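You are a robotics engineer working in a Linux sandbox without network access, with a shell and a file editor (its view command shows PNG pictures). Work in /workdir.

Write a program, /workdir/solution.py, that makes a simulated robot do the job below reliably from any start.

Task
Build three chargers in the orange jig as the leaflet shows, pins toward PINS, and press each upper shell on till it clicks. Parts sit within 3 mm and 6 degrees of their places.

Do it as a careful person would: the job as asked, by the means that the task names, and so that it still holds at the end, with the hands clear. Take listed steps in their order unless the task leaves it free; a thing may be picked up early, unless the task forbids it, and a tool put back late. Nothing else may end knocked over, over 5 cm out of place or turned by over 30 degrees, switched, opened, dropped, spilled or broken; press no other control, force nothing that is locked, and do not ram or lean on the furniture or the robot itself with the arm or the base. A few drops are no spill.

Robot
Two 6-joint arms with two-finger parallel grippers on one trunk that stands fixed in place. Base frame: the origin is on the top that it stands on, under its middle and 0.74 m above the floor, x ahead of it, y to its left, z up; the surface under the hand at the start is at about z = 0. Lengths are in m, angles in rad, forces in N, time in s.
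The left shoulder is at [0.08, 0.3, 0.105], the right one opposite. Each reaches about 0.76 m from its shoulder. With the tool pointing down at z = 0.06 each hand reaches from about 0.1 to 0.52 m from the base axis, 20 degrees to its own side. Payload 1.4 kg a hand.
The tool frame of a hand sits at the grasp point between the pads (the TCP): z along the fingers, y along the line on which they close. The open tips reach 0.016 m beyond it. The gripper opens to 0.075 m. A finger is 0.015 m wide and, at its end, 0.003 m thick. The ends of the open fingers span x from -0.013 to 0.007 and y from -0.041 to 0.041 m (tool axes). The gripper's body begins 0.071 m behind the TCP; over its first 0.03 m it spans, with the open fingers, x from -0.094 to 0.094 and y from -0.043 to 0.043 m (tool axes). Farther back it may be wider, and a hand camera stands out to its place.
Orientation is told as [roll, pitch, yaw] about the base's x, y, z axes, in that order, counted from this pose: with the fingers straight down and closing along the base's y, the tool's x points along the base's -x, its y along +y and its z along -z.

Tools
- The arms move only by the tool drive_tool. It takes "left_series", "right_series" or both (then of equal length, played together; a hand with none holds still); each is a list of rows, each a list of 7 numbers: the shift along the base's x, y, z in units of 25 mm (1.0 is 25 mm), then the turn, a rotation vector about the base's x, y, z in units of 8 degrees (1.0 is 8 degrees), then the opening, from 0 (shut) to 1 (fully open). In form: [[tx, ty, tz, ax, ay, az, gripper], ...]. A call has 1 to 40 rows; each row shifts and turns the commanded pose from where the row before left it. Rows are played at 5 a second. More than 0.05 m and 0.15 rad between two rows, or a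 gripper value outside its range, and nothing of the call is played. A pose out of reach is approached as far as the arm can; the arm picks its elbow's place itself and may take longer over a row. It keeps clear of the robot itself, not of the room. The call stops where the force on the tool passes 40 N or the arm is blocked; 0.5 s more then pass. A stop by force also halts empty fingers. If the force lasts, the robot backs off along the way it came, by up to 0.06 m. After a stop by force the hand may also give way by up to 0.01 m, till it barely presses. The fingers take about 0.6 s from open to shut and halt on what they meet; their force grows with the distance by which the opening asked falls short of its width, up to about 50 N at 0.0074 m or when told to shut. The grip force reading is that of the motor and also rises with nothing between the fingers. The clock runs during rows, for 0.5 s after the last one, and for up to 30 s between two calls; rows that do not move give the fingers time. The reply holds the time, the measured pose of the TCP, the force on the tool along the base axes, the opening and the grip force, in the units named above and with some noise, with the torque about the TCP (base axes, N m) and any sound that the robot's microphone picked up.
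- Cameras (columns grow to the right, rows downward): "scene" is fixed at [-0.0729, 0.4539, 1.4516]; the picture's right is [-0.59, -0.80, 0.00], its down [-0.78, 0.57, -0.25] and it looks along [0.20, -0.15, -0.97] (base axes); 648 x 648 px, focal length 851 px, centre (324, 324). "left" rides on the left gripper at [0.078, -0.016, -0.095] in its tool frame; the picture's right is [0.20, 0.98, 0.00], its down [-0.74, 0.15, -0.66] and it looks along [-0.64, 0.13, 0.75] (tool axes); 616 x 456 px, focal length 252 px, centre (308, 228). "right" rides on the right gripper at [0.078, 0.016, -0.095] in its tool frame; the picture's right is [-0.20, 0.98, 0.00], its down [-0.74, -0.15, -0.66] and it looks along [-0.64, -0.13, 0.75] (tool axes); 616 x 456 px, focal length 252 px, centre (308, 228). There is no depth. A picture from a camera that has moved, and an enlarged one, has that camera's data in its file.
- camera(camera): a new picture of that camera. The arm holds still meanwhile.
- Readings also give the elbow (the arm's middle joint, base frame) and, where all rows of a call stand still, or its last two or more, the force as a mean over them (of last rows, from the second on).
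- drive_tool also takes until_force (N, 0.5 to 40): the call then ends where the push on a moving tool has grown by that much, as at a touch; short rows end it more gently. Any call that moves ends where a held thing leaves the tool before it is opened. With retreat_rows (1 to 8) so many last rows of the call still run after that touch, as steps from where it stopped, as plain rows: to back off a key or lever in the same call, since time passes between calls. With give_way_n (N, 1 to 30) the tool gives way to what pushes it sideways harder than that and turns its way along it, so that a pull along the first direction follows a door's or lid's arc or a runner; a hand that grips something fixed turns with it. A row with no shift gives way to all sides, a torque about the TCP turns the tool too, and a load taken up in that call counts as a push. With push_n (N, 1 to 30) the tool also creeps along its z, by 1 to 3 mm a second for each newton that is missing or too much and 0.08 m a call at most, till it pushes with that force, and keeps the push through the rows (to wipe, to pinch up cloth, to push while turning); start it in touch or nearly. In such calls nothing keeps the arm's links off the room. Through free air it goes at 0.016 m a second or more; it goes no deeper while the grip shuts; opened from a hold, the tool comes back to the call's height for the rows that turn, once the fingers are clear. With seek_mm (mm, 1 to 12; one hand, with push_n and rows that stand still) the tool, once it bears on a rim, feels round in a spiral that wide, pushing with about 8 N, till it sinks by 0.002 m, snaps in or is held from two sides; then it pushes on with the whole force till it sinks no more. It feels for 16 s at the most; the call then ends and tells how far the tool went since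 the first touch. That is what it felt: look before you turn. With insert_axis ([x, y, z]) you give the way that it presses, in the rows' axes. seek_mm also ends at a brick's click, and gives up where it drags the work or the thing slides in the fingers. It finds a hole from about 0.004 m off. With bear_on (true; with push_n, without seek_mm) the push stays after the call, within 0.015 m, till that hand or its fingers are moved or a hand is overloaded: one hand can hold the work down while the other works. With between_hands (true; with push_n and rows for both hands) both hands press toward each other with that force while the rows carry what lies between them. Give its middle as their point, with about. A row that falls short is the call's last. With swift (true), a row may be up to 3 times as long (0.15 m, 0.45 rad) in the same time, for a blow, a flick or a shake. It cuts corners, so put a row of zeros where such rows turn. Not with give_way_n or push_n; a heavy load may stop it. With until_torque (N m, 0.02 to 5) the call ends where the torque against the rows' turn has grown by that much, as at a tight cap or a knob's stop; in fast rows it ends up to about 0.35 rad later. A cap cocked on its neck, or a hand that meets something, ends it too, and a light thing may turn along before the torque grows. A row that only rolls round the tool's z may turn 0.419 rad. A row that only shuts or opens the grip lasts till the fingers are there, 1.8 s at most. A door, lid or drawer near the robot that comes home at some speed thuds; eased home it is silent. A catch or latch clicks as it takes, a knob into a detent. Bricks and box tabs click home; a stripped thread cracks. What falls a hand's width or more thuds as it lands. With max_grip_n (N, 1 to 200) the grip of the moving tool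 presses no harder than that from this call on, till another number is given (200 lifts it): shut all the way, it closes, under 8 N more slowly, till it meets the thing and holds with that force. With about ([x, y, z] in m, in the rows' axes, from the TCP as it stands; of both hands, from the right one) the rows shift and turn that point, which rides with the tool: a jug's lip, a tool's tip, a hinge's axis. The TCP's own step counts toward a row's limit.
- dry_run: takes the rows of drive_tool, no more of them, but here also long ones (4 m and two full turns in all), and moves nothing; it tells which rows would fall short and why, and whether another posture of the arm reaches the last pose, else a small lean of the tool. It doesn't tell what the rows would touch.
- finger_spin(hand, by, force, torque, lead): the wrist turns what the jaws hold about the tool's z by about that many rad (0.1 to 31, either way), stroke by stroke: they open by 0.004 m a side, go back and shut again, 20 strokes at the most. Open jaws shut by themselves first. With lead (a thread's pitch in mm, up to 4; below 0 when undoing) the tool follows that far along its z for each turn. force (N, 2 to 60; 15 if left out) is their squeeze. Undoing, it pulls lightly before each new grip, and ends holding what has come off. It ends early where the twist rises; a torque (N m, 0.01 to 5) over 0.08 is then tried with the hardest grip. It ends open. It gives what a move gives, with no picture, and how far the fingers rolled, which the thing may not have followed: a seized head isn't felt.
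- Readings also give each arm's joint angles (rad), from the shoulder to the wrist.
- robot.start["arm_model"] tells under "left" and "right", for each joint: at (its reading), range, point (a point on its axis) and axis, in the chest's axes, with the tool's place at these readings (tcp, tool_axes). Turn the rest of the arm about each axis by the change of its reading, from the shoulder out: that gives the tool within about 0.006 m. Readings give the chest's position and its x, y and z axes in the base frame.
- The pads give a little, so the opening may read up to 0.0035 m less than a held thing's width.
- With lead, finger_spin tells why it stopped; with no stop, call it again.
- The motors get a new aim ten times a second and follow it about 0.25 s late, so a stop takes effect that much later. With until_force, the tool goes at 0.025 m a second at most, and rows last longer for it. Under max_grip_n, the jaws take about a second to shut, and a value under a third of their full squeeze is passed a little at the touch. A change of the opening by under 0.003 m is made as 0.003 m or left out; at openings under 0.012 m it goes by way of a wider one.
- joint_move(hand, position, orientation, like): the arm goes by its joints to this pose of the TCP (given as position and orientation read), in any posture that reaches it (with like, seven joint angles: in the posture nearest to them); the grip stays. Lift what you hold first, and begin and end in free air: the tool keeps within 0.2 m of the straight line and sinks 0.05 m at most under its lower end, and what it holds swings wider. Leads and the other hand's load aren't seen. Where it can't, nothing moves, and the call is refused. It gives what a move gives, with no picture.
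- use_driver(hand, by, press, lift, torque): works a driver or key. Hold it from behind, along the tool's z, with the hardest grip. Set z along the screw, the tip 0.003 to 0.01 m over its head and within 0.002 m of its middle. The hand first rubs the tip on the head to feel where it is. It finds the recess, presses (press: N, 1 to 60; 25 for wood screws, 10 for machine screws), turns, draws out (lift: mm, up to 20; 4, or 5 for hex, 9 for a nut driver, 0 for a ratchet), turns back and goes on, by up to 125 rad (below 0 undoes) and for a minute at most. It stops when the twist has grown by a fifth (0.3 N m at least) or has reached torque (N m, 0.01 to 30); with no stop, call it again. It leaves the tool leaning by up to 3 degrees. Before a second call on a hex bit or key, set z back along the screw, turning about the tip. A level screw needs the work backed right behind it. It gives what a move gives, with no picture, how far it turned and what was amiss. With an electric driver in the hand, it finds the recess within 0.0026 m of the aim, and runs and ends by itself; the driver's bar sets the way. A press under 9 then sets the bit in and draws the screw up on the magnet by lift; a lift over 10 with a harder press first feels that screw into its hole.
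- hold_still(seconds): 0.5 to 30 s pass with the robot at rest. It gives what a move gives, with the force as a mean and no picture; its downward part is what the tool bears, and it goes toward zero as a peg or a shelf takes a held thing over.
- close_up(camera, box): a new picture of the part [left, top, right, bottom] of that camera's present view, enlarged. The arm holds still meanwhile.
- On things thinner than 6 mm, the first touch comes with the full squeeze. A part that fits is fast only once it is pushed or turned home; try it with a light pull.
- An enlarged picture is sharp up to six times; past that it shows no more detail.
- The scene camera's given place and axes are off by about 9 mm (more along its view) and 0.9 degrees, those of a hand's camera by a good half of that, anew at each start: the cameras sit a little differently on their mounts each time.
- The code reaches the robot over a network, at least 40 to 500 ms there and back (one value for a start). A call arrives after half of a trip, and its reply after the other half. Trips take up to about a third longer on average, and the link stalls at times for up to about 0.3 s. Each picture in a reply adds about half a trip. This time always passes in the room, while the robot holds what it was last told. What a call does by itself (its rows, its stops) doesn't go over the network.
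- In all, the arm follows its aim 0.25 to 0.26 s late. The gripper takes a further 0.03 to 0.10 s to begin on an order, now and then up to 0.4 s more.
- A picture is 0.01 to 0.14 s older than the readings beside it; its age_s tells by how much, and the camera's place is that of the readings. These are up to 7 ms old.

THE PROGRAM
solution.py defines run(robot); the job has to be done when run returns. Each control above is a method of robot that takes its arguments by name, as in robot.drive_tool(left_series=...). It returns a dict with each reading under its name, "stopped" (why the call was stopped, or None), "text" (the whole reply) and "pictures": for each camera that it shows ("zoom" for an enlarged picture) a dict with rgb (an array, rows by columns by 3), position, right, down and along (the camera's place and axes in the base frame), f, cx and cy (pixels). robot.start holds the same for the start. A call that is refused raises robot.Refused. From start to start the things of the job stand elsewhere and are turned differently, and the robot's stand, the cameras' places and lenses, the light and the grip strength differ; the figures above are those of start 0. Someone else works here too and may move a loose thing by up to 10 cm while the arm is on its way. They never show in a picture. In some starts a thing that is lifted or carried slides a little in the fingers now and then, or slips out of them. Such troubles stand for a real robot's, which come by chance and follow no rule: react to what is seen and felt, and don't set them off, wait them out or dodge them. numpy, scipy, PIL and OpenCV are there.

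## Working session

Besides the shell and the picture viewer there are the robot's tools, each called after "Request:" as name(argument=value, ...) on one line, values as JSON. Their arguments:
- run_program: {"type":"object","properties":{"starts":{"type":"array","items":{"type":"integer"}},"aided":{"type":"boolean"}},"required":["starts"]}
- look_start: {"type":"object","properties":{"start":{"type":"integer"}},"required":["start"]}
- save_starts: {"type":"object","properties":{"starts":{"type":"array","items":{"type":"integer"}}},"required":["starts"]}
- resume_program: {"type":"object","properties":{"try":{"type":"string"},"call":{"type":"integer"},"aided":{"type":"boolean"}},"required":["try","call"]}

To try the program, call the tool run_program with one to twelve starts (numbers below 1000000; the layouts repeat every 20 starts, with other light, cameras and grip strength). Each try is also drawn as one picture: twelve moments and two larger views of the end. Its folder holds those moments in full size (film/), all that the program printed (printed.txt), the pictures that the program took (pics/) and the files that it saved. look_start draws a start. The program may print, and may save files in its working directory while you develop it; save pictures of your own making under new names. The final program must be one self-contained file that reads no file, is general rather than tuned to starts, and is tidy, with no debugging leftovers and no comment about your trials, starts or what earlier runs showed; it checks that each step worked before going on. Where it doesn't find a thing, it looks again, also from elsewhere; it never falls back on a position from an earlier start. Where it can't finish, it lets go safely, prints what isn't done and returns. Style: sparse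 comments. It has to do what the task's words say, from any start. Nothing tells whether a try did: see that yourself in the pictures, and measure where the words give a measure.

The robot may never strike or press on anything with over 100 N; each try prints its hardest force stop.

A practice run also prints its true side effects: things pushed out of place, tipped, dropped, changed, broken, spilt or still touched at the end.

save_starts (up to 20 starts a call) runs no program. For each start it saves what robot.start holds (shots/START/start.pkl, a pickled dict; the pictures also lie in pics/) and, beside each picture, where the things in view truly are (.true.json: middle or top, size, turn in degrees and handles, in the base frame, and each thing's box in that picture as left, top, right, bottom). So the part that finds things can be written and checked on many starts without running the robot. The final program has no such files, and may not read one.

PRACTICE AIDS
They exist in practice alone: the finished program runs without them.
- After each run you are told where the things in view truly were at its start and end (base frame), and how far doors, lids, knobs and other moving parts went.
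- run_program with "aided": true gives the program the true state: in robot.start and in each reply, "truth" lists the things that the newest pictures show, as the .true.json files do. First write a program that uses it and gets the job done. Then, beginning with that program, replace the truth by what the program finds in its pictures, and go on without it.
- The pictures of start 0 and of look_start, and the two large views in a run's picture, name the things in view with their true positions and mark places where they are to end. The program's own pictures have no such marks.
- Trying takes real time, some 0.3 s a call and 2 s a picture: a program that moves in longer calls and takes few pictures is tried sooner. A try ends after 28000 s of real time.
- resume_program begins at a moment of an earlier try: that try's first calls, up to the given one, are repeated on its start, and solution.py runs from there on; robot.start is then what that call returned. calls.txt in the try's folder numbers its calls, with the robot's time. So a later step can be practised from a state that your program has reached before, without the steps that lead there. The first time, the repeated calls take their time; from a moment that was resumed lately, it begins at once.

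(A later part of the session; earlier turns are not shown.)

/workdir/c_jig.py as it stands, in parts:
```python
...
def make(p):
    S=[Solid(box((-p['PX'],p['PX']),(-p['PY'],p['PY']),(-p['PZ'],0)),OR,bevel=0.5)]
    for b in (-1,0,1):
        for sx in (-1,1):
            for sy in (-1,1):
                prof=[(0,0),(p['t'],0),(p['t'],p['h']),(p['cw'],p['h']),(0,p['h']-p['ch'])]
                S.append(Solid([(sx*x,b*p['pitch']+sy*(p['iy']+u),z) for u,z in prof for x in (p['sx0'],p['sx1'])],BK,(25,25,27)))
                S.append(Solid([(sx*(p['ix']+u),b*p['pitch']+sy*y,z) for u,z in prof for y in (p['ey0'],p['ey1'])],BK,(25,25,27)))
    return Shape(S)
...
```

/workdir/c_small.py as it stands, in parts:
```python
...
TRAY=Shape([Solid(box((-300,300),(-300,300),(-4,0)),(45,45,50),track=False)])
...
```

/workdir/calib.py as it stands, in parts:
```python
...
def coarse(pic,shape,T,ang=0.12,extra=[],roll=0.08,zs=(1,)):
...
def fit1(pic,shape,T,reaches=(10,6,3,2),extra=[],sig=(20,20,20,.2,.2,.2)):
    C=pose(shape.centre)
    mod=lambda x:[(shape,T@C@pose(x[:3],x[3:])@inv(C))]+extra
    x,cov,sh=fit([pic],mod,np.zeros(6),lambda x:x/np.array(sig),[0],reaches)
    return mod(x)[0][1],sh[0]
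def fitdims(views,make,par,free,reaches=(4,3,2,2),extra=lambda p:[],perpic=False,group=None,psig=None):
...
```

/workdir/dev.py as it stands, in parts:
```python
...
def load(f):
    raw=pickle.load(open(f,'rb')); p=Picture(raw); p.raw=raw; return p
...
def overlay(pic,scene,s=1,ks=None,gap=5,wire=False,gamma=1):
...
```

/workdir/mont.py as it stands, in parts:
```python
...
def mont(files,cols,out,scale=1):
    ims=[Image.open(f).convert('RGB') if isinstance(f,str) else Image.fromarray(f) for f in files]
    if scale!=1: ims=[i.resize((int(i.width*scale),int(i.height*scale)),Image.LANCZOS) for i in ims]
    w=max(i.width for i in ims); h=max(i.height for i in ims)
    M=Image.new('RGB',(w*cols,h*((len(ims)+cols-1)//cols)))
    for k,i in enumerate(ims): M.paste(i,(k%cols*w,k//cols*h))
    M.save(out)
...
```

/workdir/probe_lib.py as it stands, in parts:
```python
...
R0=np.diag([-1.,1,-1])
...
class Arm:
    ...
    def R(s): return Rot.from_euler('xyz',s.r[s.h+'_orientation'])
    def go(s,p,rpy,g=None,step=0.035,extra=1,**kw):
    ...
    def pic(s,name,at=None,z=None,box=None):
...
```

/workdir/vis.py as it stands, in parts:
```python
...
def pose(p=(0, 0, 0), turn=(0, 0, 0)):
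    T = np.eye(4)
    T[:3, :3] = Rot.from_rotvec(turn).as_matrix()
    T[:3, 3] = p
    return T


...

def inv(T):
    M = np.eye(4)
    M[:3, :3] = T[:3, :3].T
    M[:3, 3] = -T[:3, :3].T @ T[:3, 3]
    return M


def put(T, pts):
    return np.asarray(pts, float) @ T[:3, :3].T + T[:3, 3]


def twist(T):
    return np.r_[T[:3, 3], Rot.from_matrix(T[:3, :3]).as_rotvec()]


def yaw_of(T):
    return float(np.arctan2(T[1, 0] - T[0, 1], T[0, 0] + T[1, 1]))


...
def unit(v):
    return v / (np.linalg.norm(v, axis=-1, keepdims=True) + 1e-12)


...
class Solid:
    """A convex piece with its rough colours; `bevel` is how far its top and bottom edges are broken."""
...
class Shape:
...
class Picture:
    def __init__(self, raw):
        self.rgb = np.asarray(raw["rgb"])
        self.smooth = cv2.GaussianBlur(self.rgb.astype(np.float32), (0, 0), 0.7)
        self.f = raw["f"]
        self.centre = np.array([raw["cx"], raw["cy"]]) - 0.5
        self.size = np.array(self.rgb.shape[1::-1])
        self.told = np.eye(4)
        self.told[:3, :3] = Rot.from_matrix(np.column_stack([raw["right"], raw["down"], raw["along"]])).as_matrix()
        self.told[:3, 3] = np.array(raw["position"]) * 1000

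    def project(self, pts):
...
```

View /workdir/tmp/a.png

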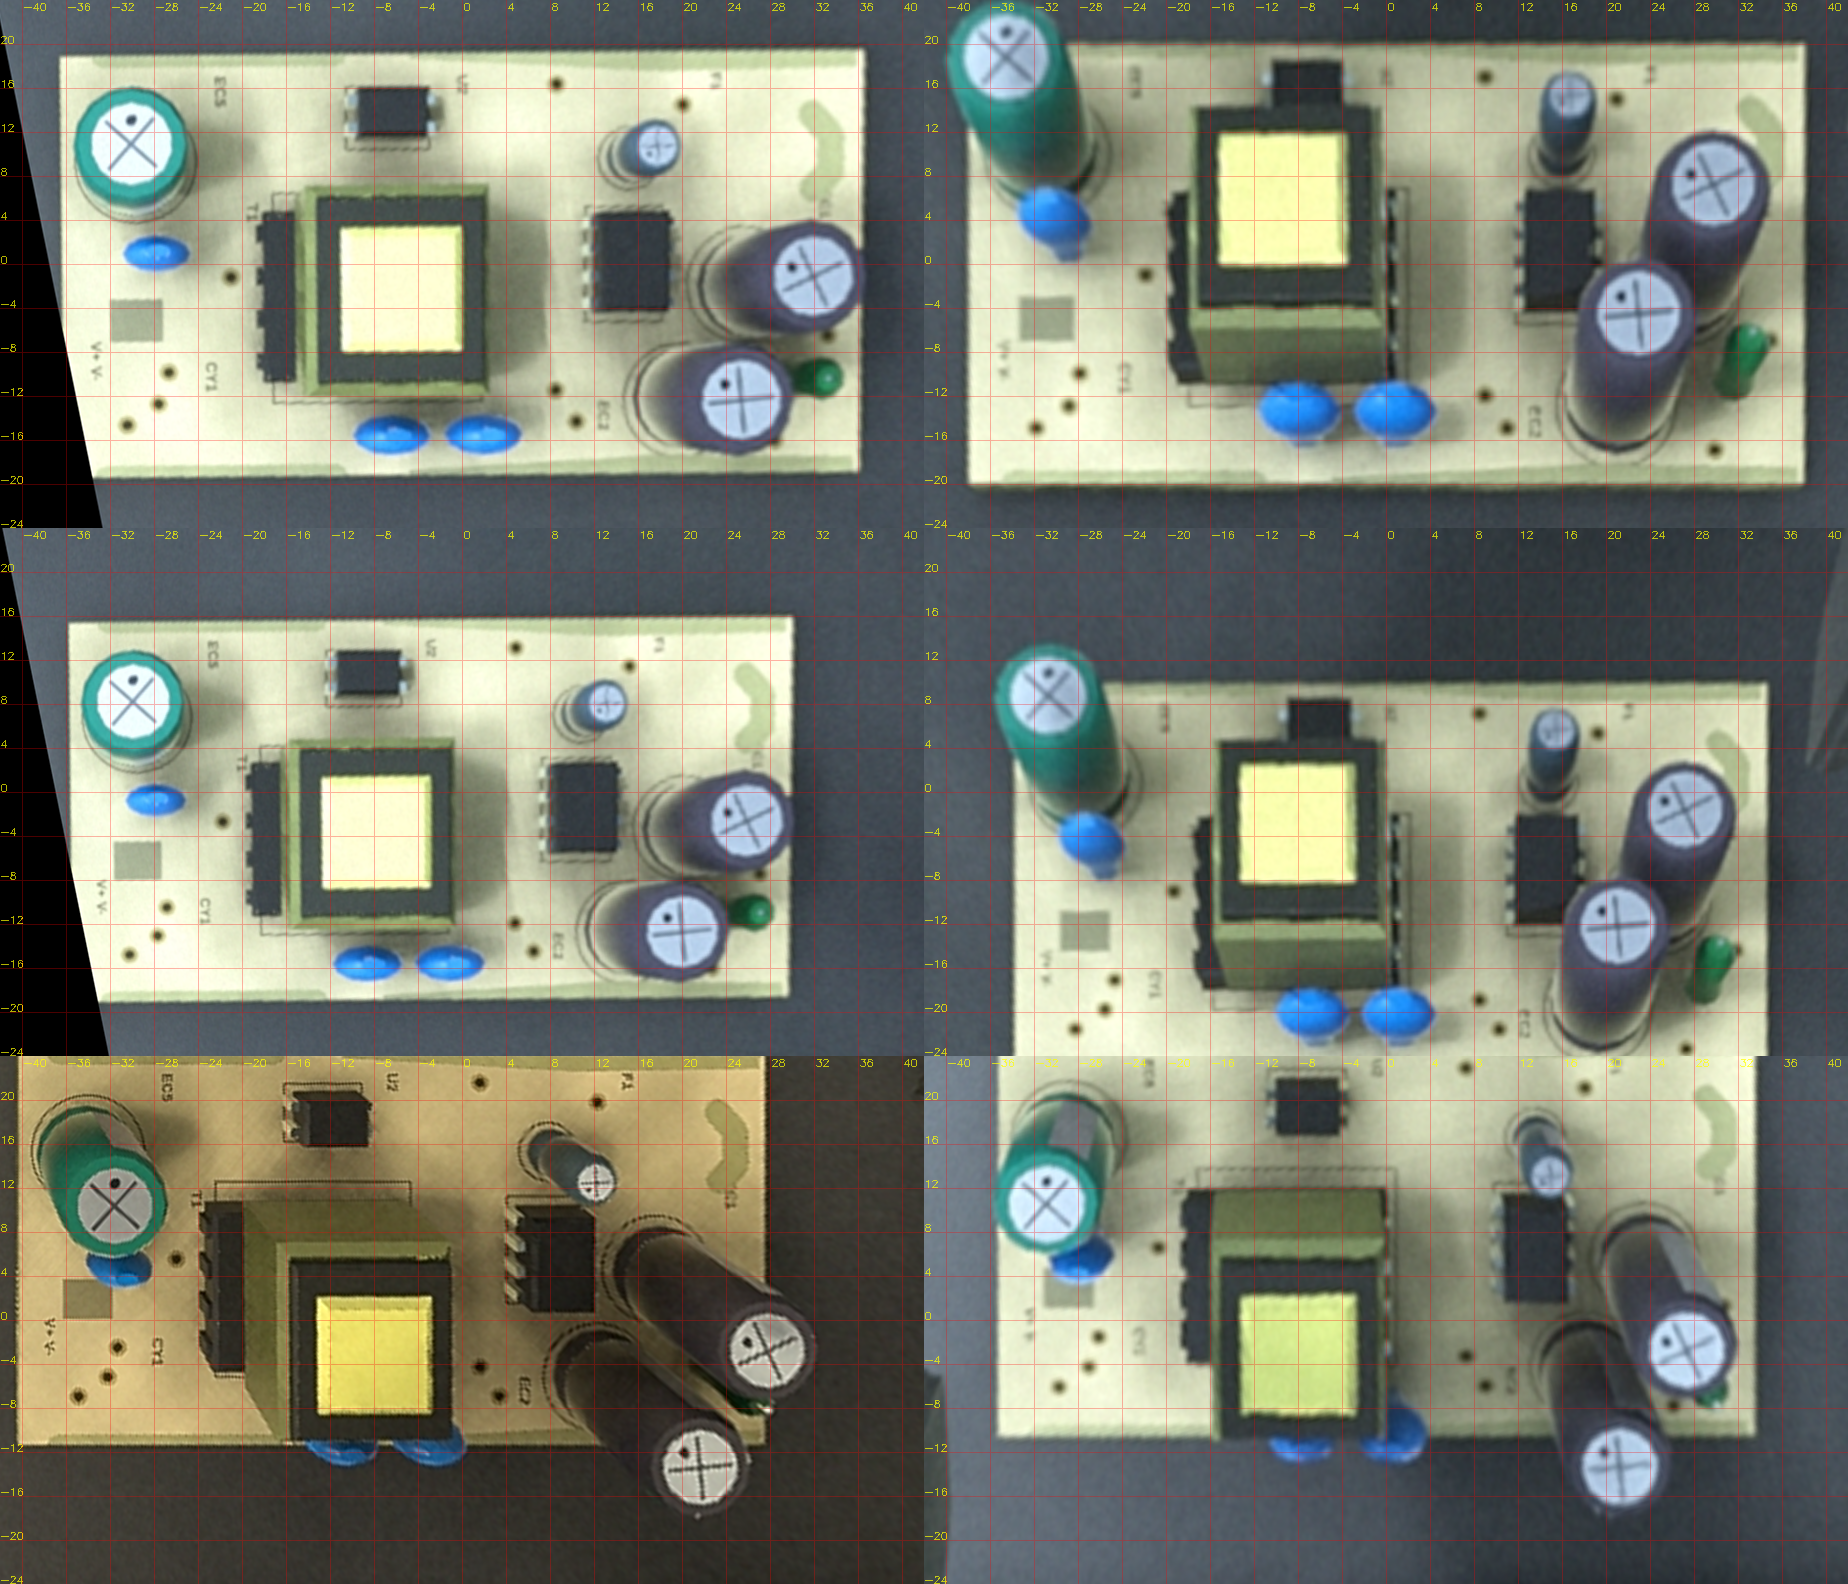

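```bash
cd /workdir; cat > c3.py <<'EOF'
from c_small import *
def can(x,y,r,z0,z1,n=10): return [(x+r*np.cos(a),y+r*np.sin(a),z) for z in (z0,z1) for a in np.arange(n)*2*np.pi/n]
def board(p):
    c=p['c']
    return Shape([Solid(box((-p['X'],p['X']),(-p['Y'],p['Y']),(0,p['t'])),(205,190,125),(90,85,50)),
      Solid(box((p['a0'],p['a1']),(p['b0'],p['b1']),(p['t'],p['h']-1)),(110,110,55),(90,88,40)),
      Solid(box((p['a0']+c,p['a1']-c),(p['b0']+c,p['b1']-c),(p['h']-1,p['h'])),(45,43,40),(45,43,40)),
      Solid(box((p['c0'],p['c1']),(p['d0'],p['d1']),(p['h'],p['h2'])),(240,230,110),(220,210,90)),
      Solid(box((p['u0'],p['u1']),(p['v0'],p['v1']),(p['t'],p['uh'])),(45,43,42),(30,30,30)),
      Solid(box((p['w0'],p['w1']),(p['x0'],p['x1']),(p['t'],p['uh'])),(45,43,42),(30,30,30)),
      Solid(box((-20,4),(-10.7,4.7),(p['t'],4)),(45,43,42),(30,30,30),track=False),
      Solid(box((-11,4.5),(-17.5,-14.5),(p['t'],8)),(40,110,210),(40,110,210),track=False),
      Solid(box((-32.5,-26.5),(-.5,2.5),(p['t'],8)),(40,110,210),(40,110,210),track=False),
      Solid(can(15,10,2.3,1.6,11),(60,70,80),track=False),
      Solid(can(-31,10.5,4.7,1.6,15),(30,120,105),track=False),Solid(can(27,-3,4.7,1.6,17.6),(60,50,65),track=False),Solid(can(21,-13,4.7,1.6,17.6),(60,50,65),track=False)])
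par=dict(X=38,Y=20,t=1.6,a0=-16.2,a1=0,b0=-12,b1=6,c=.7,h=15,h2=16,c0=-13.3,c1=-2.8,d0=-8.5,d1=2.5,u0=11.5,u1=18,v0=-4.5,v1=4.5,uh=5,w0=-10.3,w1=-4,x0=11.7,x1=16.3)
if __name__=='__main__':
    vs=pickle.load(open('tmp/bo.pkl','rb')); views=[vs[i] for i in (0,2,3,5)]
    for p,T in views: p.T=T
    ex=lambda p:[(TRAY,p.T)]
    par,views=fitdims(views,board,par,[k for k in par if k not in('Y',)],reaches=(8,5,3,2,2),extra=ex)
    o=[overlay(p,[(board(par),T)]+ex(p),ks=[0],gap=4) for p,T in views[:3]]
    mont(o+['runs/007_start10/side_up.png','runs/007_start10/side_jig.png','runs/007_start10/own_1_full.png'],3,'tmp/a.png')
EOF
python3 c3.py; cat > c4.py <<'EOF'
from calib import *
DK=(45,45,43)
def fingers(p,pic):
    w=pic.raw['reading'][pic.hand+'_width']*1000/2; S=[]
    for s in (-1,1):
        tip=[(x,s*(w+y),16) for x in (7,p['tx']) for y in (0,p['tt'])]
        knee=[(7+p['nk'],s*(w+p['ki']),p['kz']),(7+p['nk'],s*(w+p['ko']),p['kz']),(p['kx'],s*(w+p['ki']),p['kz']),(p['kx'],s*(w+p['ko']),p['kz'])]
        base=[(7+p['nb'],s*(w+p['bi']),p['bz']),(7+p['nb'],s*(w+p['bo']),p['bz']),(p['bx'],s*(w+p['bi']),p['bz']),(p['bx'],s*(w+p['bo']),p['bz'])]
        S+=[Solid(tip+knee,DK,DK),Solid(knee+base,DK,DK)]
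    S.append(Solid(box((-60,12),(-w-28,w+28),(-100,p['bz'])),DK,DK,track=False))
    return Shape(S)
par=dict(tx=-8,tt=3,nk=0,ki=0.3,ko=7.5,kz=-9,kx=-36,nb=0,bi=3,bo=23,bz=-50,bx=-85)
def mount(pic):
    r=pic.raw['reading']; h=pic.hand
    T=np.eye(4); T[:3,:3]=Rot.from_euler('xyz',r[h+'_orientation']).as_matrix()@np.diag([-1,1,-1]); T[:3,3]=np.array(r[h+'_position'])*1000
    return inv(pic.told)@T
if __name__=='__main__':
    views=[];group=[]
    for gi,(run,h,fs) in enumerate([('007_start10','right',['own_0','own_1','own_3','own_5','own_6']),('006_start9','left',['own_0','own_1','own_3','own_5']),('007_start10','left',['jg_0','jg_3','jg_5'])]):
        T=None
        for f in fs:
            p=load(f'runs/{run}/{f}_full.pkl'); p.hand=h
            if T is None:
                T0=mount(p); print(twist(inv(T0))); S=fingers(par,p); T,sh=fit1(p,S,T0,(16,12,8,5),sig=(5,5,5,.01,.01,.01)); print(sh,twist(inv(T0)@T))
            views.append((p,T)); group.append(gi)
    for k in (0,1,2,3,4,6,7):
        p=load(f'runs/007_start10/fing_{k}.pkl'); p.hand='right'; S=fingers(par,p); T0=mount(p)
        T,s=coarse(p,S,T0,ang=.025); T,sh=fit1(p,S,T,(16,12,8),sig=(5,5,5,.03,.03,.03)); print(k,sh,twist(inv(T0)@T)); views.append((p,T)); group.append(group[-1]+1)
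    par,views=fitdims(views,fingers,par,[k for k in par if k not in('bz',)],reaches=(12,8,5,3,2),perpic=True,group=group,psig=[3,3,3,.01,.01,.01])
    for i in (0,5,9): print(twist(inv(mount(views[i][0]))@views[i][1]))
    pickle.dump((par,views),open('tmp/fi.pkl','wb'))
    mont([overlay(p,[(fingers(par,p),T)],s=1 if p.f<300 else .7,gamma=.6) for p,T in [views[i] for i in (0,2,6,13,15,17)]],3,'tmp/b.png')
EOF
python3 c4.py
```

```text
X=37.90(0.06) t=0.11(0.08) a0=-15.22(0.09) a1=-0.28(0.08) b0=-11.28(0.04) b1=5.26(0.04) c=0.17(0.03) h=14.32(0.11) h2=14.49(0.12) c0=-12.92(0.09) c1=-2.57(0.09) d0=-8.35(0.05) d1=2.27(0.05) u0=12.58(0.05) u1=18.76(0.06) v0=-4.68(0.05) v1=4.63(0.06) uh=3.33(0.10) w0=-9.97(0.07) w1=-3.58(0.08) x0=11.69(0.05) x1=16.23(0.05)
rms/share 0.37/0.92 0.41/0.89 0.40/0.92 0.43/0.92
[ 77.633  16.101 -95.194  -0.512  -0.632   1.689]
(0.7040401668638432, 82) [-3.206 -0.162 -6.876  0.001 -0.025 -0.014]
[ 76.316 -16.17  -94.315  -0.602  -0.488   1.303]
(0.6101946119125239, 92) [-5.602 -2.824 -8.546 -0.007 -0.022  0.019]
[ 76.711 -16.852 -94.606  -0.599  -0.486   1.301]
(0.6713769492760744, 80) [-4.147 -5.626 -0.863 -0.002 -0.028  0.001]
0 (0.2509916773811582, 102) [-10.217  -0.575 -10.933   0.019  -0.049  -0.007]
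1 (0.25935896907868516, 94) [-10.417   2.11   -8.089  -0.015  -0.06   -0.018]
2 (0.2529344075571303, 173) [-12.889  -8.45   -5.01   -0.026  -0.001  -0.093]
3 (0.5283003558834386, 189) [ 6.664 -9.608 -1.477  0.054 -0.029  0.047]
4 (0.6105173604059095, 93) [18.049 -8.063 -7.562  0.064  0.004  0.045]
6 (0.3574510565481544, 102) [-4.658 10.124 -8.899 -0.052  0.002  0.04 ]
7 (0.22359189634793686, 131) [-0.897 11.072 -8.911 -0.011 -0.039  0.019]
tx=-6.13(0.17) tt=2.83(0.04) nk=2.16(0.14) ki=0.54(0.03) ko=7.47(0.05) kz=-12.62(0.16) kx=-25.50(0.19) nb=4.46(0.31) bi=2.74(0.06) bo=22.46(0.13) bx=-64.22(0.75)
rms/share 0.50/0.84 0.36/0.97 0.37/0.93 1.11/0.09 0.35/0.96 0.38/0.77 0.60/0.64 0.60/0.84 1.04/0.51 0.29/0.84 0.30/0.83 0.33/0.56 0.52/0.59 0.54/0.51 0.47/0.40 0.44/0.78 0.43/0.77 0.60/0.49 0.65/0.35
[-5.872  0.326 -0.238  0.003  0.038  0.01 ]
[-8.045 -3.391 -3.194 -0.006  0.033 -0.002]
[-6.412 -5.68   4.394  0.001  0.035  0.001]
```

View /workdir/tmp/a.png

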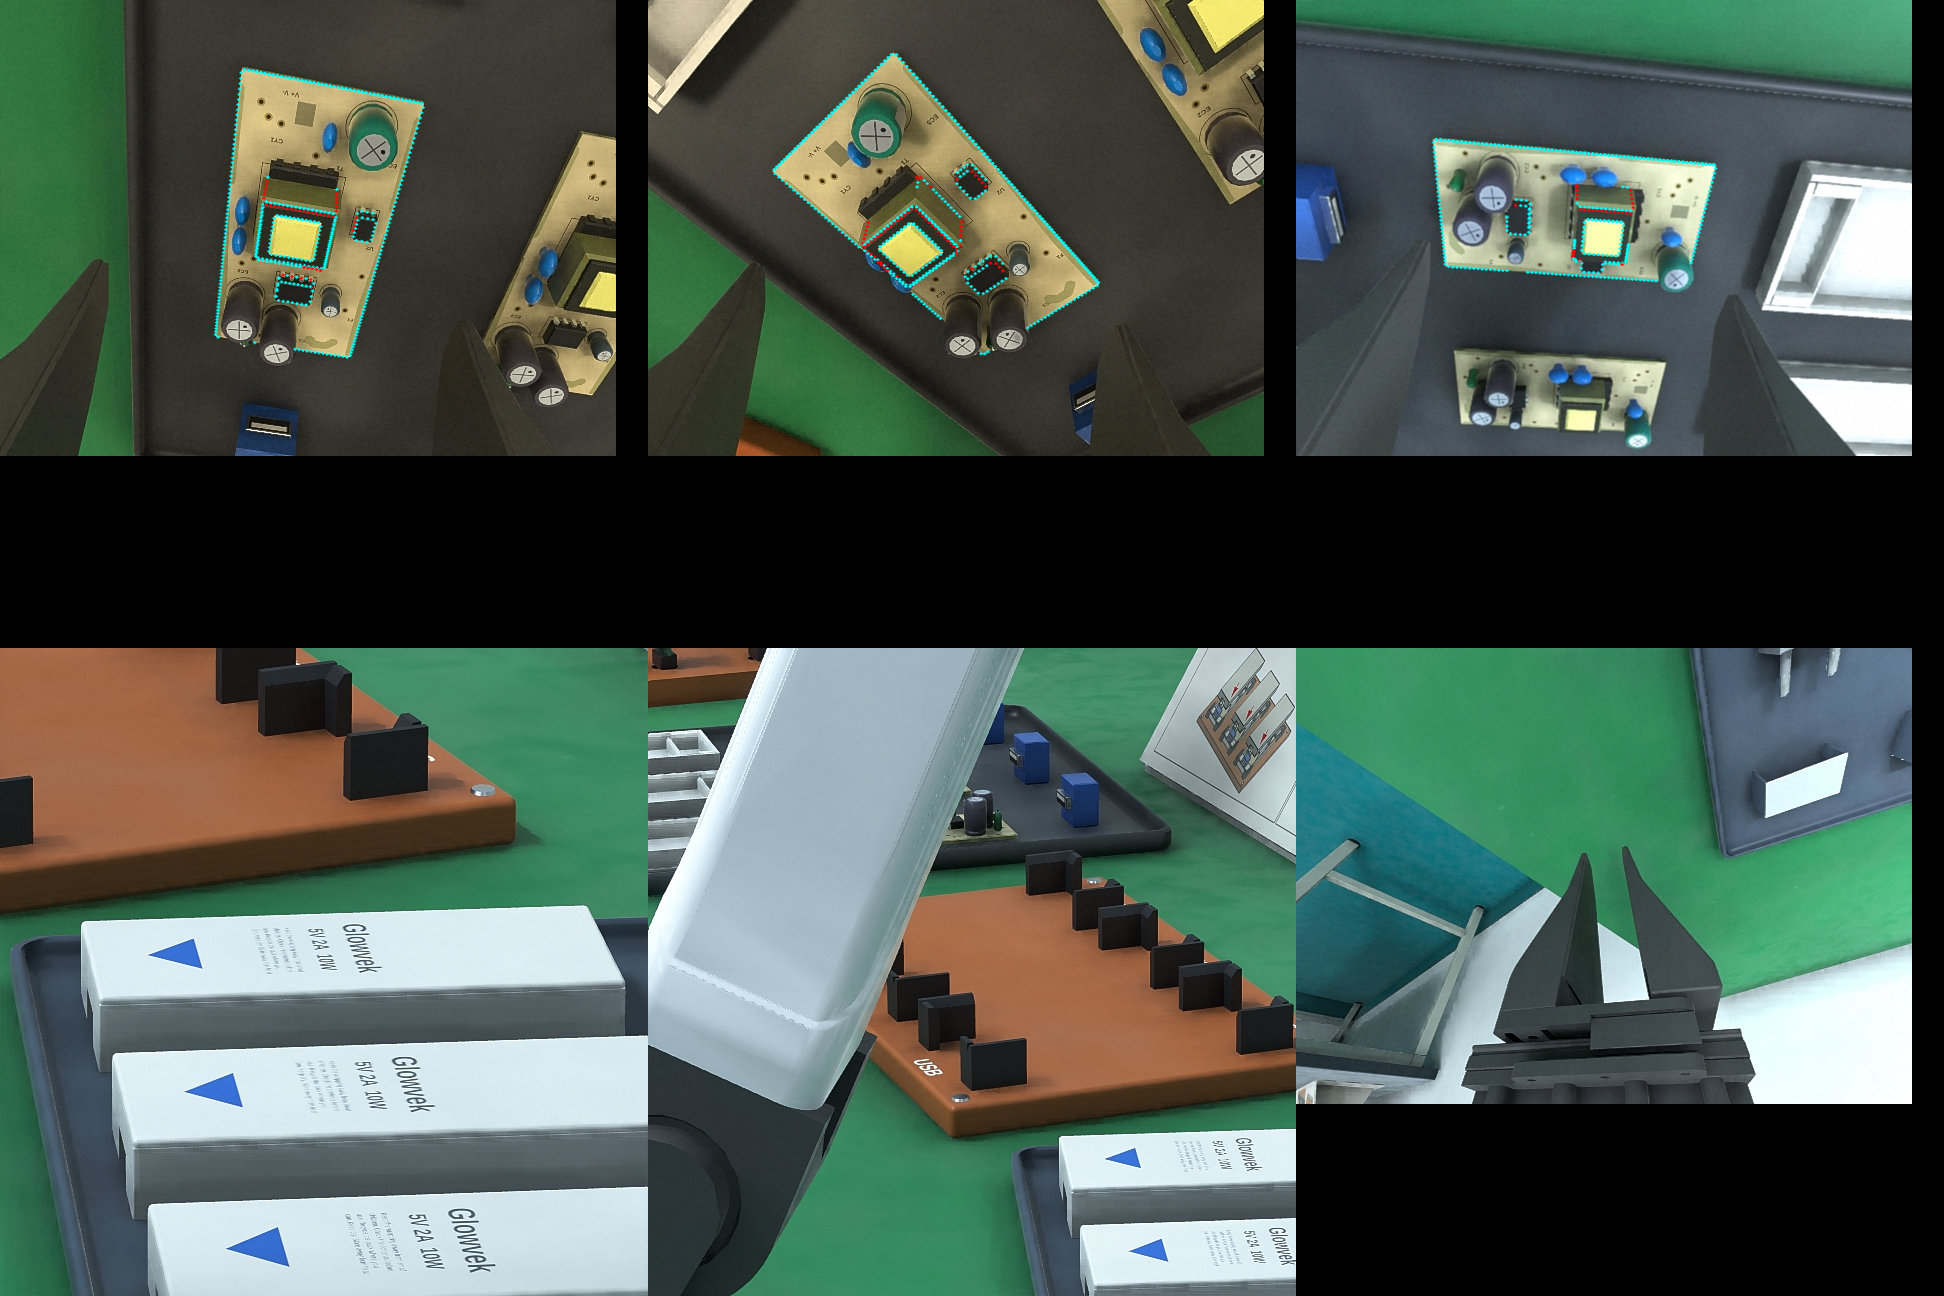

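View /workdir/tmp/b.png

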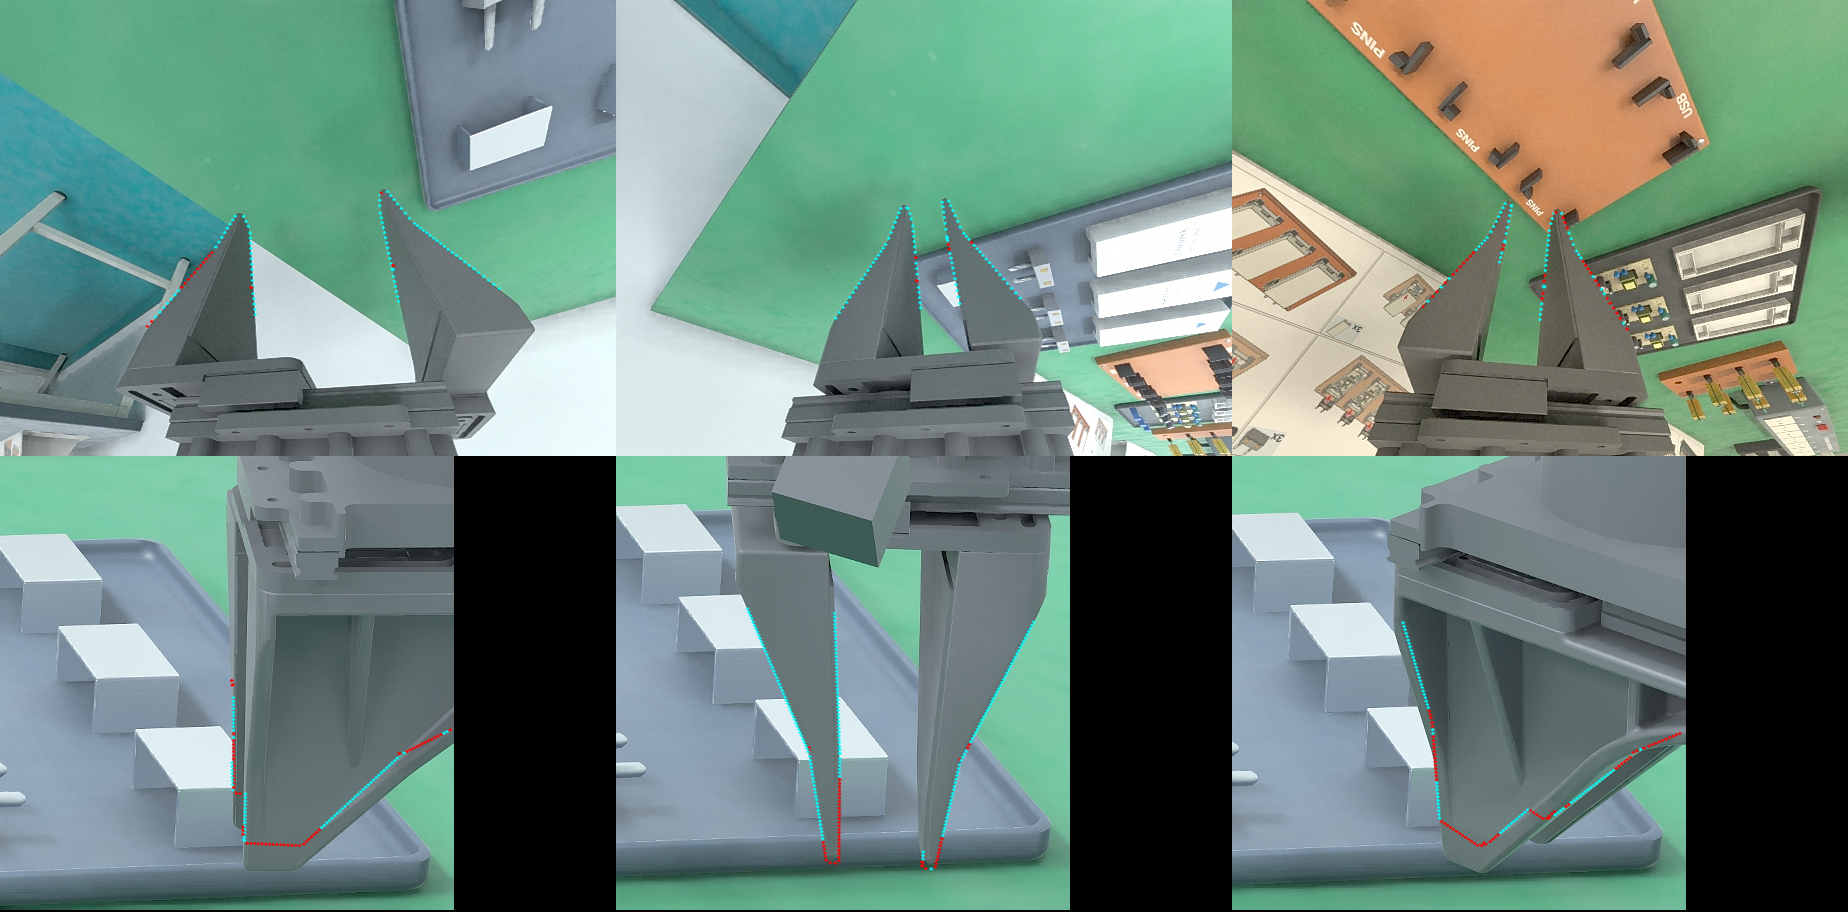

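```bash
cd /workdir; cat > kin.py <<'EOF'


class Chain:
    """An arm's kinematics, from the model that the robot gives at the start."""

    JOINTS = [0, 1, 3, 4, 5, 6]

    def __init__(self, model, chest):
        self.rest = np.array(model["at"])[self.JOINTS]
        self.low, self.high = np.array(model["range"])[self.JOINTS].T
        self.points = put(chest, np.array(model["point"])[self.JOINTS] * 1000)
        self.axes = unit(np.array(model["axis"])[self.JOINTS]) @ chest[:3, :3].T
        self.tool = chest @ frame(np.array(model["tcp"]) * 1000, model["tool_axes"])

    def forward(self, q, slopes=False):
        T, spots = np.eye(4), []
        for point, axis, angle in zip(self.points, self.axes, q - self.rest):
            spots.append((put(T, point), T[:3, :3] @ axis))
            step = np.eye(4)
            step[:3, :3] = cv2.Rodrigues(axis * angle)[0]
            step[:3, 3] = point - step[:3, :3] @ point
            T = T @ step
        T = T @ self.tool
        if not slopes:
            return T
        points, axes = np.array(spots).transpose(1, 0, 2)
        return T, np.vstack([np.cross(axes, T[:3, 3] - points).T, axes.T])

    def solve(self, goal, q):
        """Joint angles for a tool pose, and by how much (mm) they miss it."""
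        weight = np.array([1, 1, 1, 200, 200, 200])
        for _ in range(25):
            T, J = self.forward(q, True)
            miss = shift_between(T, goal) * weight
            if np.linalg.norm(miss) < 0.01:
                break
            J = J * weight[:, None]
            step = np.linalg.solve(J.T @ J + 30 * np.eye(6), J.T @ miss)
            q = np.clip(q + step / max(1, 2.5 * np.abs(step).max()), self.low, self.high)
        return q, np.linalg.norm(miss)
EOF
python3 - <<'EOF'
s=open('vis.py').read()
s=s.replace('''def inv(T):''','''def frame(p, axes):
    return pose(p, Rot.from_matrix(np.transpose(axes)).as_rotvec())


def inv(T):''')
s=s.replace('''def yaw_of(T):''','''def shift_between(A, B):
    """The shift and the turn, along the base's axes, that take A to B."""
    return np.r_[B[:3, 3] - A[:3, 3], twist(B @ inv(A))[3:]]


def yaw_of(T):''')
s=s.replace('''        self.told = np.eye(4)
        self.told[:3, :3] = Rot.from_matrix(np.column_stack([raw["right"], raw["down"], raw["along"]])).as_matrix()
        self.told[:3, 3] = np.array(raw["position"]) * 1000
''','''        self.told = frame(np.array(raw["position"]) * 1000, [raw["right"], raw["down"], raw["along"]])
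''')
open('vis.py','w').write(s)
EOF
cat vis.py kin.py probe_lib.py > solution.py; cat >> solution.py <<'EOF'
def run(robot):
    L=Arm(robot,'left'); R=Arm(robot,'right'); rng=np.random.default_rng(1)
    for A,y in ((L,.3),(R,-.3)):
        A.go([.2,y+np.sign(y)*0.2,.12],[0,0,np.sign(y)*1.2],extra=0) if A is R else A.go([.34,.03,.08],[0,0,0],extra=0)
        for k,g in enumerate([1,.6,.3,.12]):
            A.go(A.cp,A.cR.as_euler('xyz'),g=g,extra=4); A.pic(f'f{A.h}_{k}_full'); A.pic(f'f{A.h}_{k}_z',box=[185,150,431,332])
    ch=Chain(robot.start['arm_model']['left'],pose(np.array(robot.start['chest position'])*1000))
    def tool(p,R): 
        T=pose(np.array(p)*1000); T[:3,:3]=R.as_matrix()@R0; return T
    L.go([.31,.04,.07],[0,0,0],g=1,extra=3)
    q=ch.solve(tool(L.cp,L.cR),ch.rest)[0]; data=[]
    def jgo(q,pic=None,extra=1):
        T=ch.forward(q); L.go(T[:3,3]/1000,Rot.from_matrix(T[:3,:3]@R0).as_euler('xyz'),extra=extra)
        data.append((q.copy(),{k:v for k,v in L.r.items() if k!='pictures'},pic)); pickle.dump(data,open('data.pkl','wb'))
        if pic: L.pic(pic)
    jgo(q,'s0'); n=1
    amp=np.array([.002,.003,.003,.005,.005,.005])
    for d in [1]*7+[-1]*10+[1]*8:
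        q=q+d*amp*[1,1,-1,1,1,1]; jgo(q,f's{n}'); n+=1
    for i in range(70):
        q0=data[0][0]; q=q+rng.normal(size=6)*amp*2.5-0.25*(q-q0); jgo(q,f's{n}' if i<15 else None,extra=1 if i<45 else 0); n+=1
    for k,(p,r) in enumerate([([.25,.1,.06],[0,0,0]),([.36,.1,.06],[0,0,0]),([.36,-.03,.06],[0,0,0]),([.26,-.03,.06],[0,0,0]),([.3,.03,.14],[0,0,0]),([.3,.03,.06],[0,0,.6]),([.3,.03,.06],[0,0,-.6]),([.3,.03,.06],[0,0,-1.4]),([.3,.03,.06],[0,-.35,0]),([.3,.03,.06],[.3,0,0]),([.33,.03,.06],[0,.25,0]),([.31,.04,.07],[0,0,0])]):
        L.go(p,r); L.pic(f'g{k}')
EOF
```

```text
(no output)
```

Request:
run_program(starts=[10])

```text
start 10: the program ran to its end; ended at 176 s after 188 calls; force stops 0; side effects: none; picture: runs/008_start10/film.png
truly, at the start (base frame, m): lower shell middle [0.225, 0.288, 0.009], turned -95.0 degrees; charger board middle [0.343, 0.278, 0.013], turned -95.0 degrees; pin block middle [0.395, -0.196, 0.014], turned -107.0 degrees; port block middle [0.413, 0.272, 0.014], turned -95.0 degrees; heat shield middle [0.458, -0.215, 0.013], turned -107.0 degrees; lower shell middle [0.232, 0.363, 0.009], turned -95.0 degrees; charger board middle [0.349, 0.354, 0.013], turned -95.0 degrees; pin block middle [0.374, -0.269, 0.014], turned -107.0 degrees; port block middle [0.42, 0.348, 0.014], turned -95.0 degrees; heat shield middle [0.436, -0.287, 0.013], turned -107.0 degrees; lower shell middle [0.238, 0.439, 0.009], turned -95.0 degrees; charger board middle [0.356, 0.429, 0.013], turned -95.0 degrees; pin block middle [0.352, -0.342, 0.014], turned -107.0 degrees; port block middle [0.426, 0.424, 0.014], turned -95.0 degrees; heat shield middle [0.415, -0.36, 0.013], turned -107.0 degrees; upper shell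 middle [0.295, -0.166, 0.013], turned -107.0 degrees
truly, at the end (base frame, m): lower shell middle [0.225, 0.288, 0.009], turned -95.0 degrees; charger board middle [0.343, 0.278, 0.013], turned -95.0 degrees; port block middle [0.413, 0.272, 0.014], turned -95.0 degrees; heat shield middle [0.458, -0.215, 0.013], turned -107.0 degrees; lower shell middle [0.232, 0.363, 0.009], turned -95.0 degrees; charger board middle [0.349, 0.354, 0.013], turned -95.0 degrees; port block middle [0.42, 0.348, 0.014], turned -95.0 degrees; heat shield middle [0.436, -0.287, 0.013], turned -107.0 degrees; lower shell middle [0.238, 0.439, 0.009], turned -95.0 degrees; charger board middle [0.356, 0.429, 0.013], turned -95.0 degrees; pin block middle [0.352, -0.342, 0.014], turned -107.0 degrees; port block middle [0.426, 0.424, 0.014], turned -95.0 degrees; heat shield middle [0.415, -0.36, 0.013], turned -107.0 degrees; upper shell middle [0.295, -0.166, 0.013], turned -107.0 degrees; upper shell middle [0.273, -0.239, 0.013], turned -107.0 degrees; upper shell middle [0.252, -0.312, 0.013], turned -107.0 degrees
```

```bash
cd /workdir; cat > c5.py <<'EOF'
from calib import *
exec(open('kin.py').read())
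import c_jig, matplotlib
EOF
python3 -c "import matplotlib" 2>&1 | tail -1; cat > c5.py <<'EOF'
from calib import *
exec(open('kin.py').read())
import c_jig,c4
par=dict(PX=72,PY=117.9,PZ=12,t=4,h=15.8,cw=1.6,ch=3,pitch=78,iy=23.5,ix=56,sx0=40,sx1=60,ey0=16.5,ey1=23.5)
import re
src=open('c_jig.py').read().replace('bevel=0.5','bevel=(1,0)'); ns={}; exec(src.split("par=dict")[0],ns)
S=ns['make'](par).solids; S[0]=Solid(box((-72,77.8),(-117.9,117.9),(-12,0)),(200,100,50),(200,100,50),bevel=(1,1)); S=Shape(S)
D='runs/008_start10/'; data=pickle.load(open(D+'data.pkl','rb'))
st=pickle.load(open('shots/10/start.pkl','rb')); ch=Chain(st['arm_model']['left'],pose(np.array(st['chest position'])*1000))
def tool(r):
    T=pose(np.array(r['left_position'])*1000); T[:3,:3]=Rot.from_euler('xyz',r['left_orientation']).as_matrix()@np.diag([-1,1,-1]); return T
J=pose((310,34,10),(-.056,-.019,.029)); out=[]
fp,fv=pickle.load(open('tmp/fi.pkl','rb')); M=fv[9][1]
def meas(name,search):
    global J
    p=load(D+name+'.pkl'); p.hand='left'; ex=[(c4.fingers(fp,p),M)]; T=inv(p.told)@J
    if search: T,s=coarse(p,S,T,ang=.08,zs=(.95,1,1.05),extra=ex)
    T,sh=fit1(p,S,T,(8,4,2,2) if search else (4,2,2),extra=ex); J=p.told@T
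    return p,T,sh
for i,(q,r,pic) in enumerate(data):
    qm=ch.solve(tool(r),q)[0]; row=dict(q=q,qm=qm,r=r,ja=np.array(r['left_joint angles'])[ch.JOINTS])
    if pic: p,T,sh=meas(pic,i==0); row.update(T=T,told=p.told,sh=sh)
    out.append(row)
G=[]
for k in range(12):
    p,T,sh=meas(f'g{k}',True); G.append(dict(T=T,told=p.told,sh=sh,r=p.raw['reading'])); print(k,sh,twist(J))
pickle.dump((out,G),open('tmp/id.pkl','wb'))
np.set_printoptions(precision=1,suppress=True,linewidth=200)
q0=out[0]['qm']; Tt0=tool(out[0]['r']); A0=inv(out[0]['T'])@M; 
for o in out[:41]:
    true=Tt0@inv(A0)@inv(o['T'])@M; qt=ch.solve(true,o['qm'])[0]
    print((o['q']-out[0]['q'])*1000,'e',(o['q']-o['qm'])*1000,'true-read',(qt-o['qm'])*1000,shift_between(tool(o['r']),true)[:3])
EOF
python3 c5.py; tail -1 runs/008_start10/log.txt
```

```text
ModuleNotFoundError: No module named 'matplotlib'
0 (0.9398148148148148, 216) [309.371  36.675  13.085  -0.057  -0.012   0.029]
1 (0.967032967032967, 182) [310.983  35.888  10.486  -0.054  -0.018   0.027]
2 (0.9769585253456221, 217) [305.158  33.303   5.814  -0.059  -0.006   0.026]
3 (0.9575119723595307, 240) [303.266  34.844   7.393  -0.062  -0.002   0.027]
4 (0.9205430248074505, 227) [307.251  32.388   9.723  -0.057  -0.012   0.03 ]
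5 (0.955994648331958, 287) [310.497  39.138  10.277  -0.051  -0.014   0.03 ]
6 (0.930780167120355, 288) [301.08   33.036   8.425  -0.064  -0.001   0.024]
7 (0.9371731475329118, 242) [294.851  35.09    7.912  -0.067   0.013   0.025]
8 (0.9537950753351415, 375) [307.672  33.48   11.595  -0.066  -0.008   0.017]
9 (0.5606098988091197, 291) [307.613  39.008   4.939  -0.055   0.008   0.041]
10 (0.9224140430790615, 297) [305.552  36.125   7.738  -0.051  -0.008   0.036]
11 (0.9419519335621, 313) [306.683  34.343   9.957  -0.057  -0.011   0.026]
[0. 0. 0. 0. 0. 0.] e [  5.8 -15.    4.8  -4.    0.4   9.9] true-read [0. 0. 0. 0. 0. 0.] [0. 0. 0.]
[ 2.  3. -3.  5.  5.  5.] e [  7.  -10.4  -0.4   2.4   4.8   8.1] true-read [-0.6  2.2 -3.1  2.1 -0.9 -0.5] [ 0.3 -0.1  0. ]
[ 4.  6. -6. 10. 10. 10.] e [ 3.1 -6.8 -3.4  5.7  4.2  9.1] true-read [-1.2  2.9 -3.6  2.1 -0.9 -0.8] [ 0.5 -0.  -0.1]
[ 6.  9. -9. 15. 15. 15.] e [ 4.  -4.3 -5.8  8.6  4.2  5.9] true-read [-1.2  1.9 -2.6  1.  -1.  -0.4] [ 0.5 -0.1 -0. ]
[  8.  12. -12.  20.  20.  20.] e [ 3.6 -0.9 -5.   1.7  6.9  1.6] true-read [-1.8  1.3 -2.1  0.2 -1.9 -1.5] [ 0.6 -0.   0.1]
[ 10.  15. -15.  25.  25.  25.] e [ 6.   2.  -7.9  6.7 11.9  7. ] true-read [-1.3  1.5 -2.6  0.5 -1.9 -1.3] [ 0.5 -0.2  0.1]
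[ 12.  18. -18.  30.  30.  30.] e [ 1.5  2.1  1.9 -1.5  7.7  9.3] true-read [-1.5  0.6 -3.6  1.6 -1.3  0.3] [ 0.7 -0.2  0.6]
[ 14.  21. -21.  35.  35.  35.] e [ 3.6  5.7 -1.5  4.7 11.5  6.4] true-read [-1.5  1.1 -4.   2.7 -1.9 -2.1] [ 0.4 -0.   0.6]
[ 12.  18. -18.  30.  30.  30.] e [ 1.5  3.   1.  -0.1  6.5  1.2] true-read [-1.6  1.5 -4.3  2.7 -1.9 -2.3] [ 0.5 -0.1  0.6]
[ 10.  15. -15.  25.  25.  25.] e [ 1.4 -1.6  6.7 -6.2  1.5 -1.9] true-read [ 0.6 -0.6 -1.   1.1 -1.7 -1.9] [-0.3 -0.3  0.5]
[  8.  12. -12.  20.  20.  20.] e [-0.5 -5.1  6.6  0.3 -1.3  0.3] true-read [ 0.6  0.4 -1.5  0.8  0.1 -0.2] [-0.  -0.3  0.2]
[ 6.  9. -9. 15. 15. 15.] e [-0.3 -6.3  7.3 -2.2 -2.7 -3.5] true-read [ 2.9  1.9 -3.4  3.   1.  -0.1] [-0.5 -0.7  0.2]
[ 4.  6. -6. 10. 10. 10.] e [-2.3 -9.4 10.3 -7.2 -7.7 -8.5] true-read [ 2.9  1.9 -3.5  3.1  1.1 -0.1] [-0.6 -0.7  0.2]
[ 2.  3. -3.  5.  5.  5.] e [ -2.9 -10.6   4.5  -1.8  -6.3  -5. ] true-read [ 3.6  2.6 -3.9  3.   1.2  1.4] [-0.6 -1.   0. ]
[ 0. -0.  0.  0.  0.  0.] e [ -3.1 -11.4   2.4   0.1  -5.5  -1.1] true-read [ 4.2  3.  -4.6  4.   1.4  1.7] [-0.8 -1.1  0.1]
[-2. -3.  3. -5. -5. -5.] e [ -2.8 -12.    4.3  -3.7  -4.7  -5.8] true-read [ 3.8  2.6 -3.7  2.9  0.6  0.1] [-0.8 -1.  -0. ]
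[ -4.  -6.   6. -10. -10. -10.] e [-4.6 -7.8  1.4 -0.4 -6.2 -3.6] true-read [ 3.7  2.3 -3.1  1.9  1.3 -0.6] [-0.6 -0.9 -0.1]
[ -6.  -9.   9. -15. -15. -15.] e [ -6.8 -11.1   5.6  -3.4 -11.   -8.8] true-read [ 3.2  1.6 -1.4  2.   1.3 -0.8] [-0.8 -0.5 -0.2]
[ -4.  -6.   6. -10. -10. -10.] e [-5.  -7.8  2.1  1.7 -6.  -4. ] true-read [ 3.1  1.5 -1.3  1.9  1.6 -0.7] [-0.8 -0.5 -0.2]
[-2. -3.  3. -5. -5. -5.] e [-2.4 -6.1 -0.3  1.9 -1.4  1.6] true-read [ 3.6  0.6 -1.5  0.6  0.9 -0.6] [-0.7 -0.9  0.1]
[ 0. -0.  0.  0.  0.  0.] e [-0.2 -2.1 -5.4  6.5  3.5  4.8] true-read [ 3.6  0.9 -2.4  2.3  0.5 -0.4] [-0.8 -0.9  0.3]
[ 2.  3. -3.  5.  5.  5.] e [ 0.3  1.5 -9.6  7.4  6.1  5.3] true-read [ 2.   1.5 -3.9  2.5  1.1  0.1] [-0.1 -0.6  0.4]
[ 4.  6. -6. 10. 10. 10.] e [ 1.4  3.8 -9.7  6.1  6.6  5.4] true-read [ 0.9  0.8 -2.4  1.8 -1.3 -1.2] [-0.3 -0.5  0.3]
[ 6.  9. -9. 15. 15. 15.] e [  2.8   5.9 -10.8   6.7  10.8   4.8] true-read [ 0.  -0.2 -0.7 -0.4 -0.8 -0.8] [ 0.1 -0.3  0.2]
[  8.  12. -12.  20.  20.  20.] e [ 0.9  7.9 -6.9  4.9  4.4  6.8] true-read [-1.1 -0.5 -1.3  1.1 -1.9 -1.7] [0.2 0.  0.5]
[ 10.  15. -15.  25.  25.  25.] e [ 3.2  6.5 -6.3  4.2  9.9  8.1] true-read [-0.9  0.6 -2.8  1.3 -1.6 -1.2] [ 0.4 -0.2  0.5]
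[ 9.2 17.4 -8.8  2.5 30.1 24.3] e [ 1.5  8.2  0.  -1.9  8.6  2.4] true-read [-0.8  0.7 -2.9  3.6 -0.4 -0.2] [0.1 0.2 0.5]
[ 4.2 17.4 -3.8  5.5 22.9 25.1] e [-1.2  7.3  4.4  1.7  2.2  0.5] true-read [ 1.4  0.4 -2.7  1.9  0.1 -0.3] [-0.2 -0.5  0.5]
[-0.5 11.8 -6.5 11.6 17.7 15.2] e [-4.5  1.5  1.2  8.  -2.4 -6. ] true-read [ 2.8 -0.  -2.1  1.8  0.2  1. ] [-0.6 -0.8  0.5]
[-4.3  7.  -4.8  5.3 29.4 24. ] e [-5.  -5.2  4.6 -0.2  5.8 -0. ] true-read [ 4.2 -1.3 -1.1  0.6 -0.7  0.1] [-1.  -1.3  0.7]
[-16.8  -9.   -4.9  -1.3  24.7  20.7] e [ -1.8 -17.9   2.3  -2.3   1.3  -2.5] true-read [ 3.3 -0.  -0.7  1.7 -1.7  0.3] [-1.2 -0.9  0.3]
[ -2.  -15.1  -6.5  24.5  26.6  23.8] e [  2.1 -15.    2.6   2.1   3.5  -0.4] true-read [-2.3 -0.1  1.4 -0.3 -1.9 -0.4] [ 0.2  0.6 -0.2]
[ -4.1 -23.7  -3.6  19.8   4.6   9.3] e [ -0.3 -12.6   3.5   3.6  -6.6  -2.9] true-read [-1.4  0.9 -0.3  2.4 -1.2 -1.6] [-0.2  0.6 -0.1]
[ -3.4 -24.8  -3.5  16.    3.9   0.7] e [  0.1 -13.6   4.1  -0.8  -7.3  -7.9] true-read [-1.8  0.4  0.6  1.6 -1.3 -0.2] [-0.1  0.6 -0.2]
[  0.4 -11.9  -0.2   1.8  12.1  -5.8] e [ 2.6 -2.3  8.2 -5.6 -0.  -6.5] true-read [-1.8 -1.6  1.4  2.6 -0.2  0.1] [-0.3  1.1  0.3]
[  4.7 -17.    6.7   1.1  -6.5  -8.3] e [ 2.3 -6.9 12.2 -6.1 -4.6 -1.7] true-read [-2.1  0.2  0.1  2.2  1.2 -0.1] [ 0.3  1.  -0.1]
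[  3.8 -10.7  -2.3 -13.   -2.4 -12. ] e [ 2.8 -1.3  4.4 -4.5  0.  -2.9] true-read [-0.5 -1.1  1.6  1.4  2.3  0.2] [-0.2  0.9 -0. ]
[  4.   -2.3 -14.1  -6.6  13.5 -12.7] e [ 2.9  7.1 -3.5  1.   5.6  0.4] true-read [-0.5 -0.  -1.5  4.2 -0.6  0.5] [-0.4  0.4  0.5]
[ -1.    3.9  -8.7   6.3   5.8 -28.1] e [-0.7  7.2  2.3 -4.  -0.2 -1.8] true-read [ 1.6  0.4 -2.4  3.2  1.7  1. ] [-0.3 -0.1  0.5]
[ -1.3  -0.4  -0.7   7.1 -16.  -36. ] e [ 0.1  4.6  6.5  0.3 -4.9 -3.6] true-read [ 2.5  2.2 -4.3  4.4  2.7  0.9] [-0.3 -0.4  0.3]
[  3.4   4.8  -5.3   5.3  -6.5 -21.1] e [ 2.4  7.7  2.4 -2.5  3.   1.8] true-read [ 0.2  0.6 -2.1  2.   2.1 -0.7] [0.2 0.2 0.3]
240.4 left go [0.31 0.04 0.07] [0 0 0] -> [0.3109 0.039  0.0679] [0.0, 0.012, 0.0] [3.0, -1.3, 0.4] 0.075 None
```

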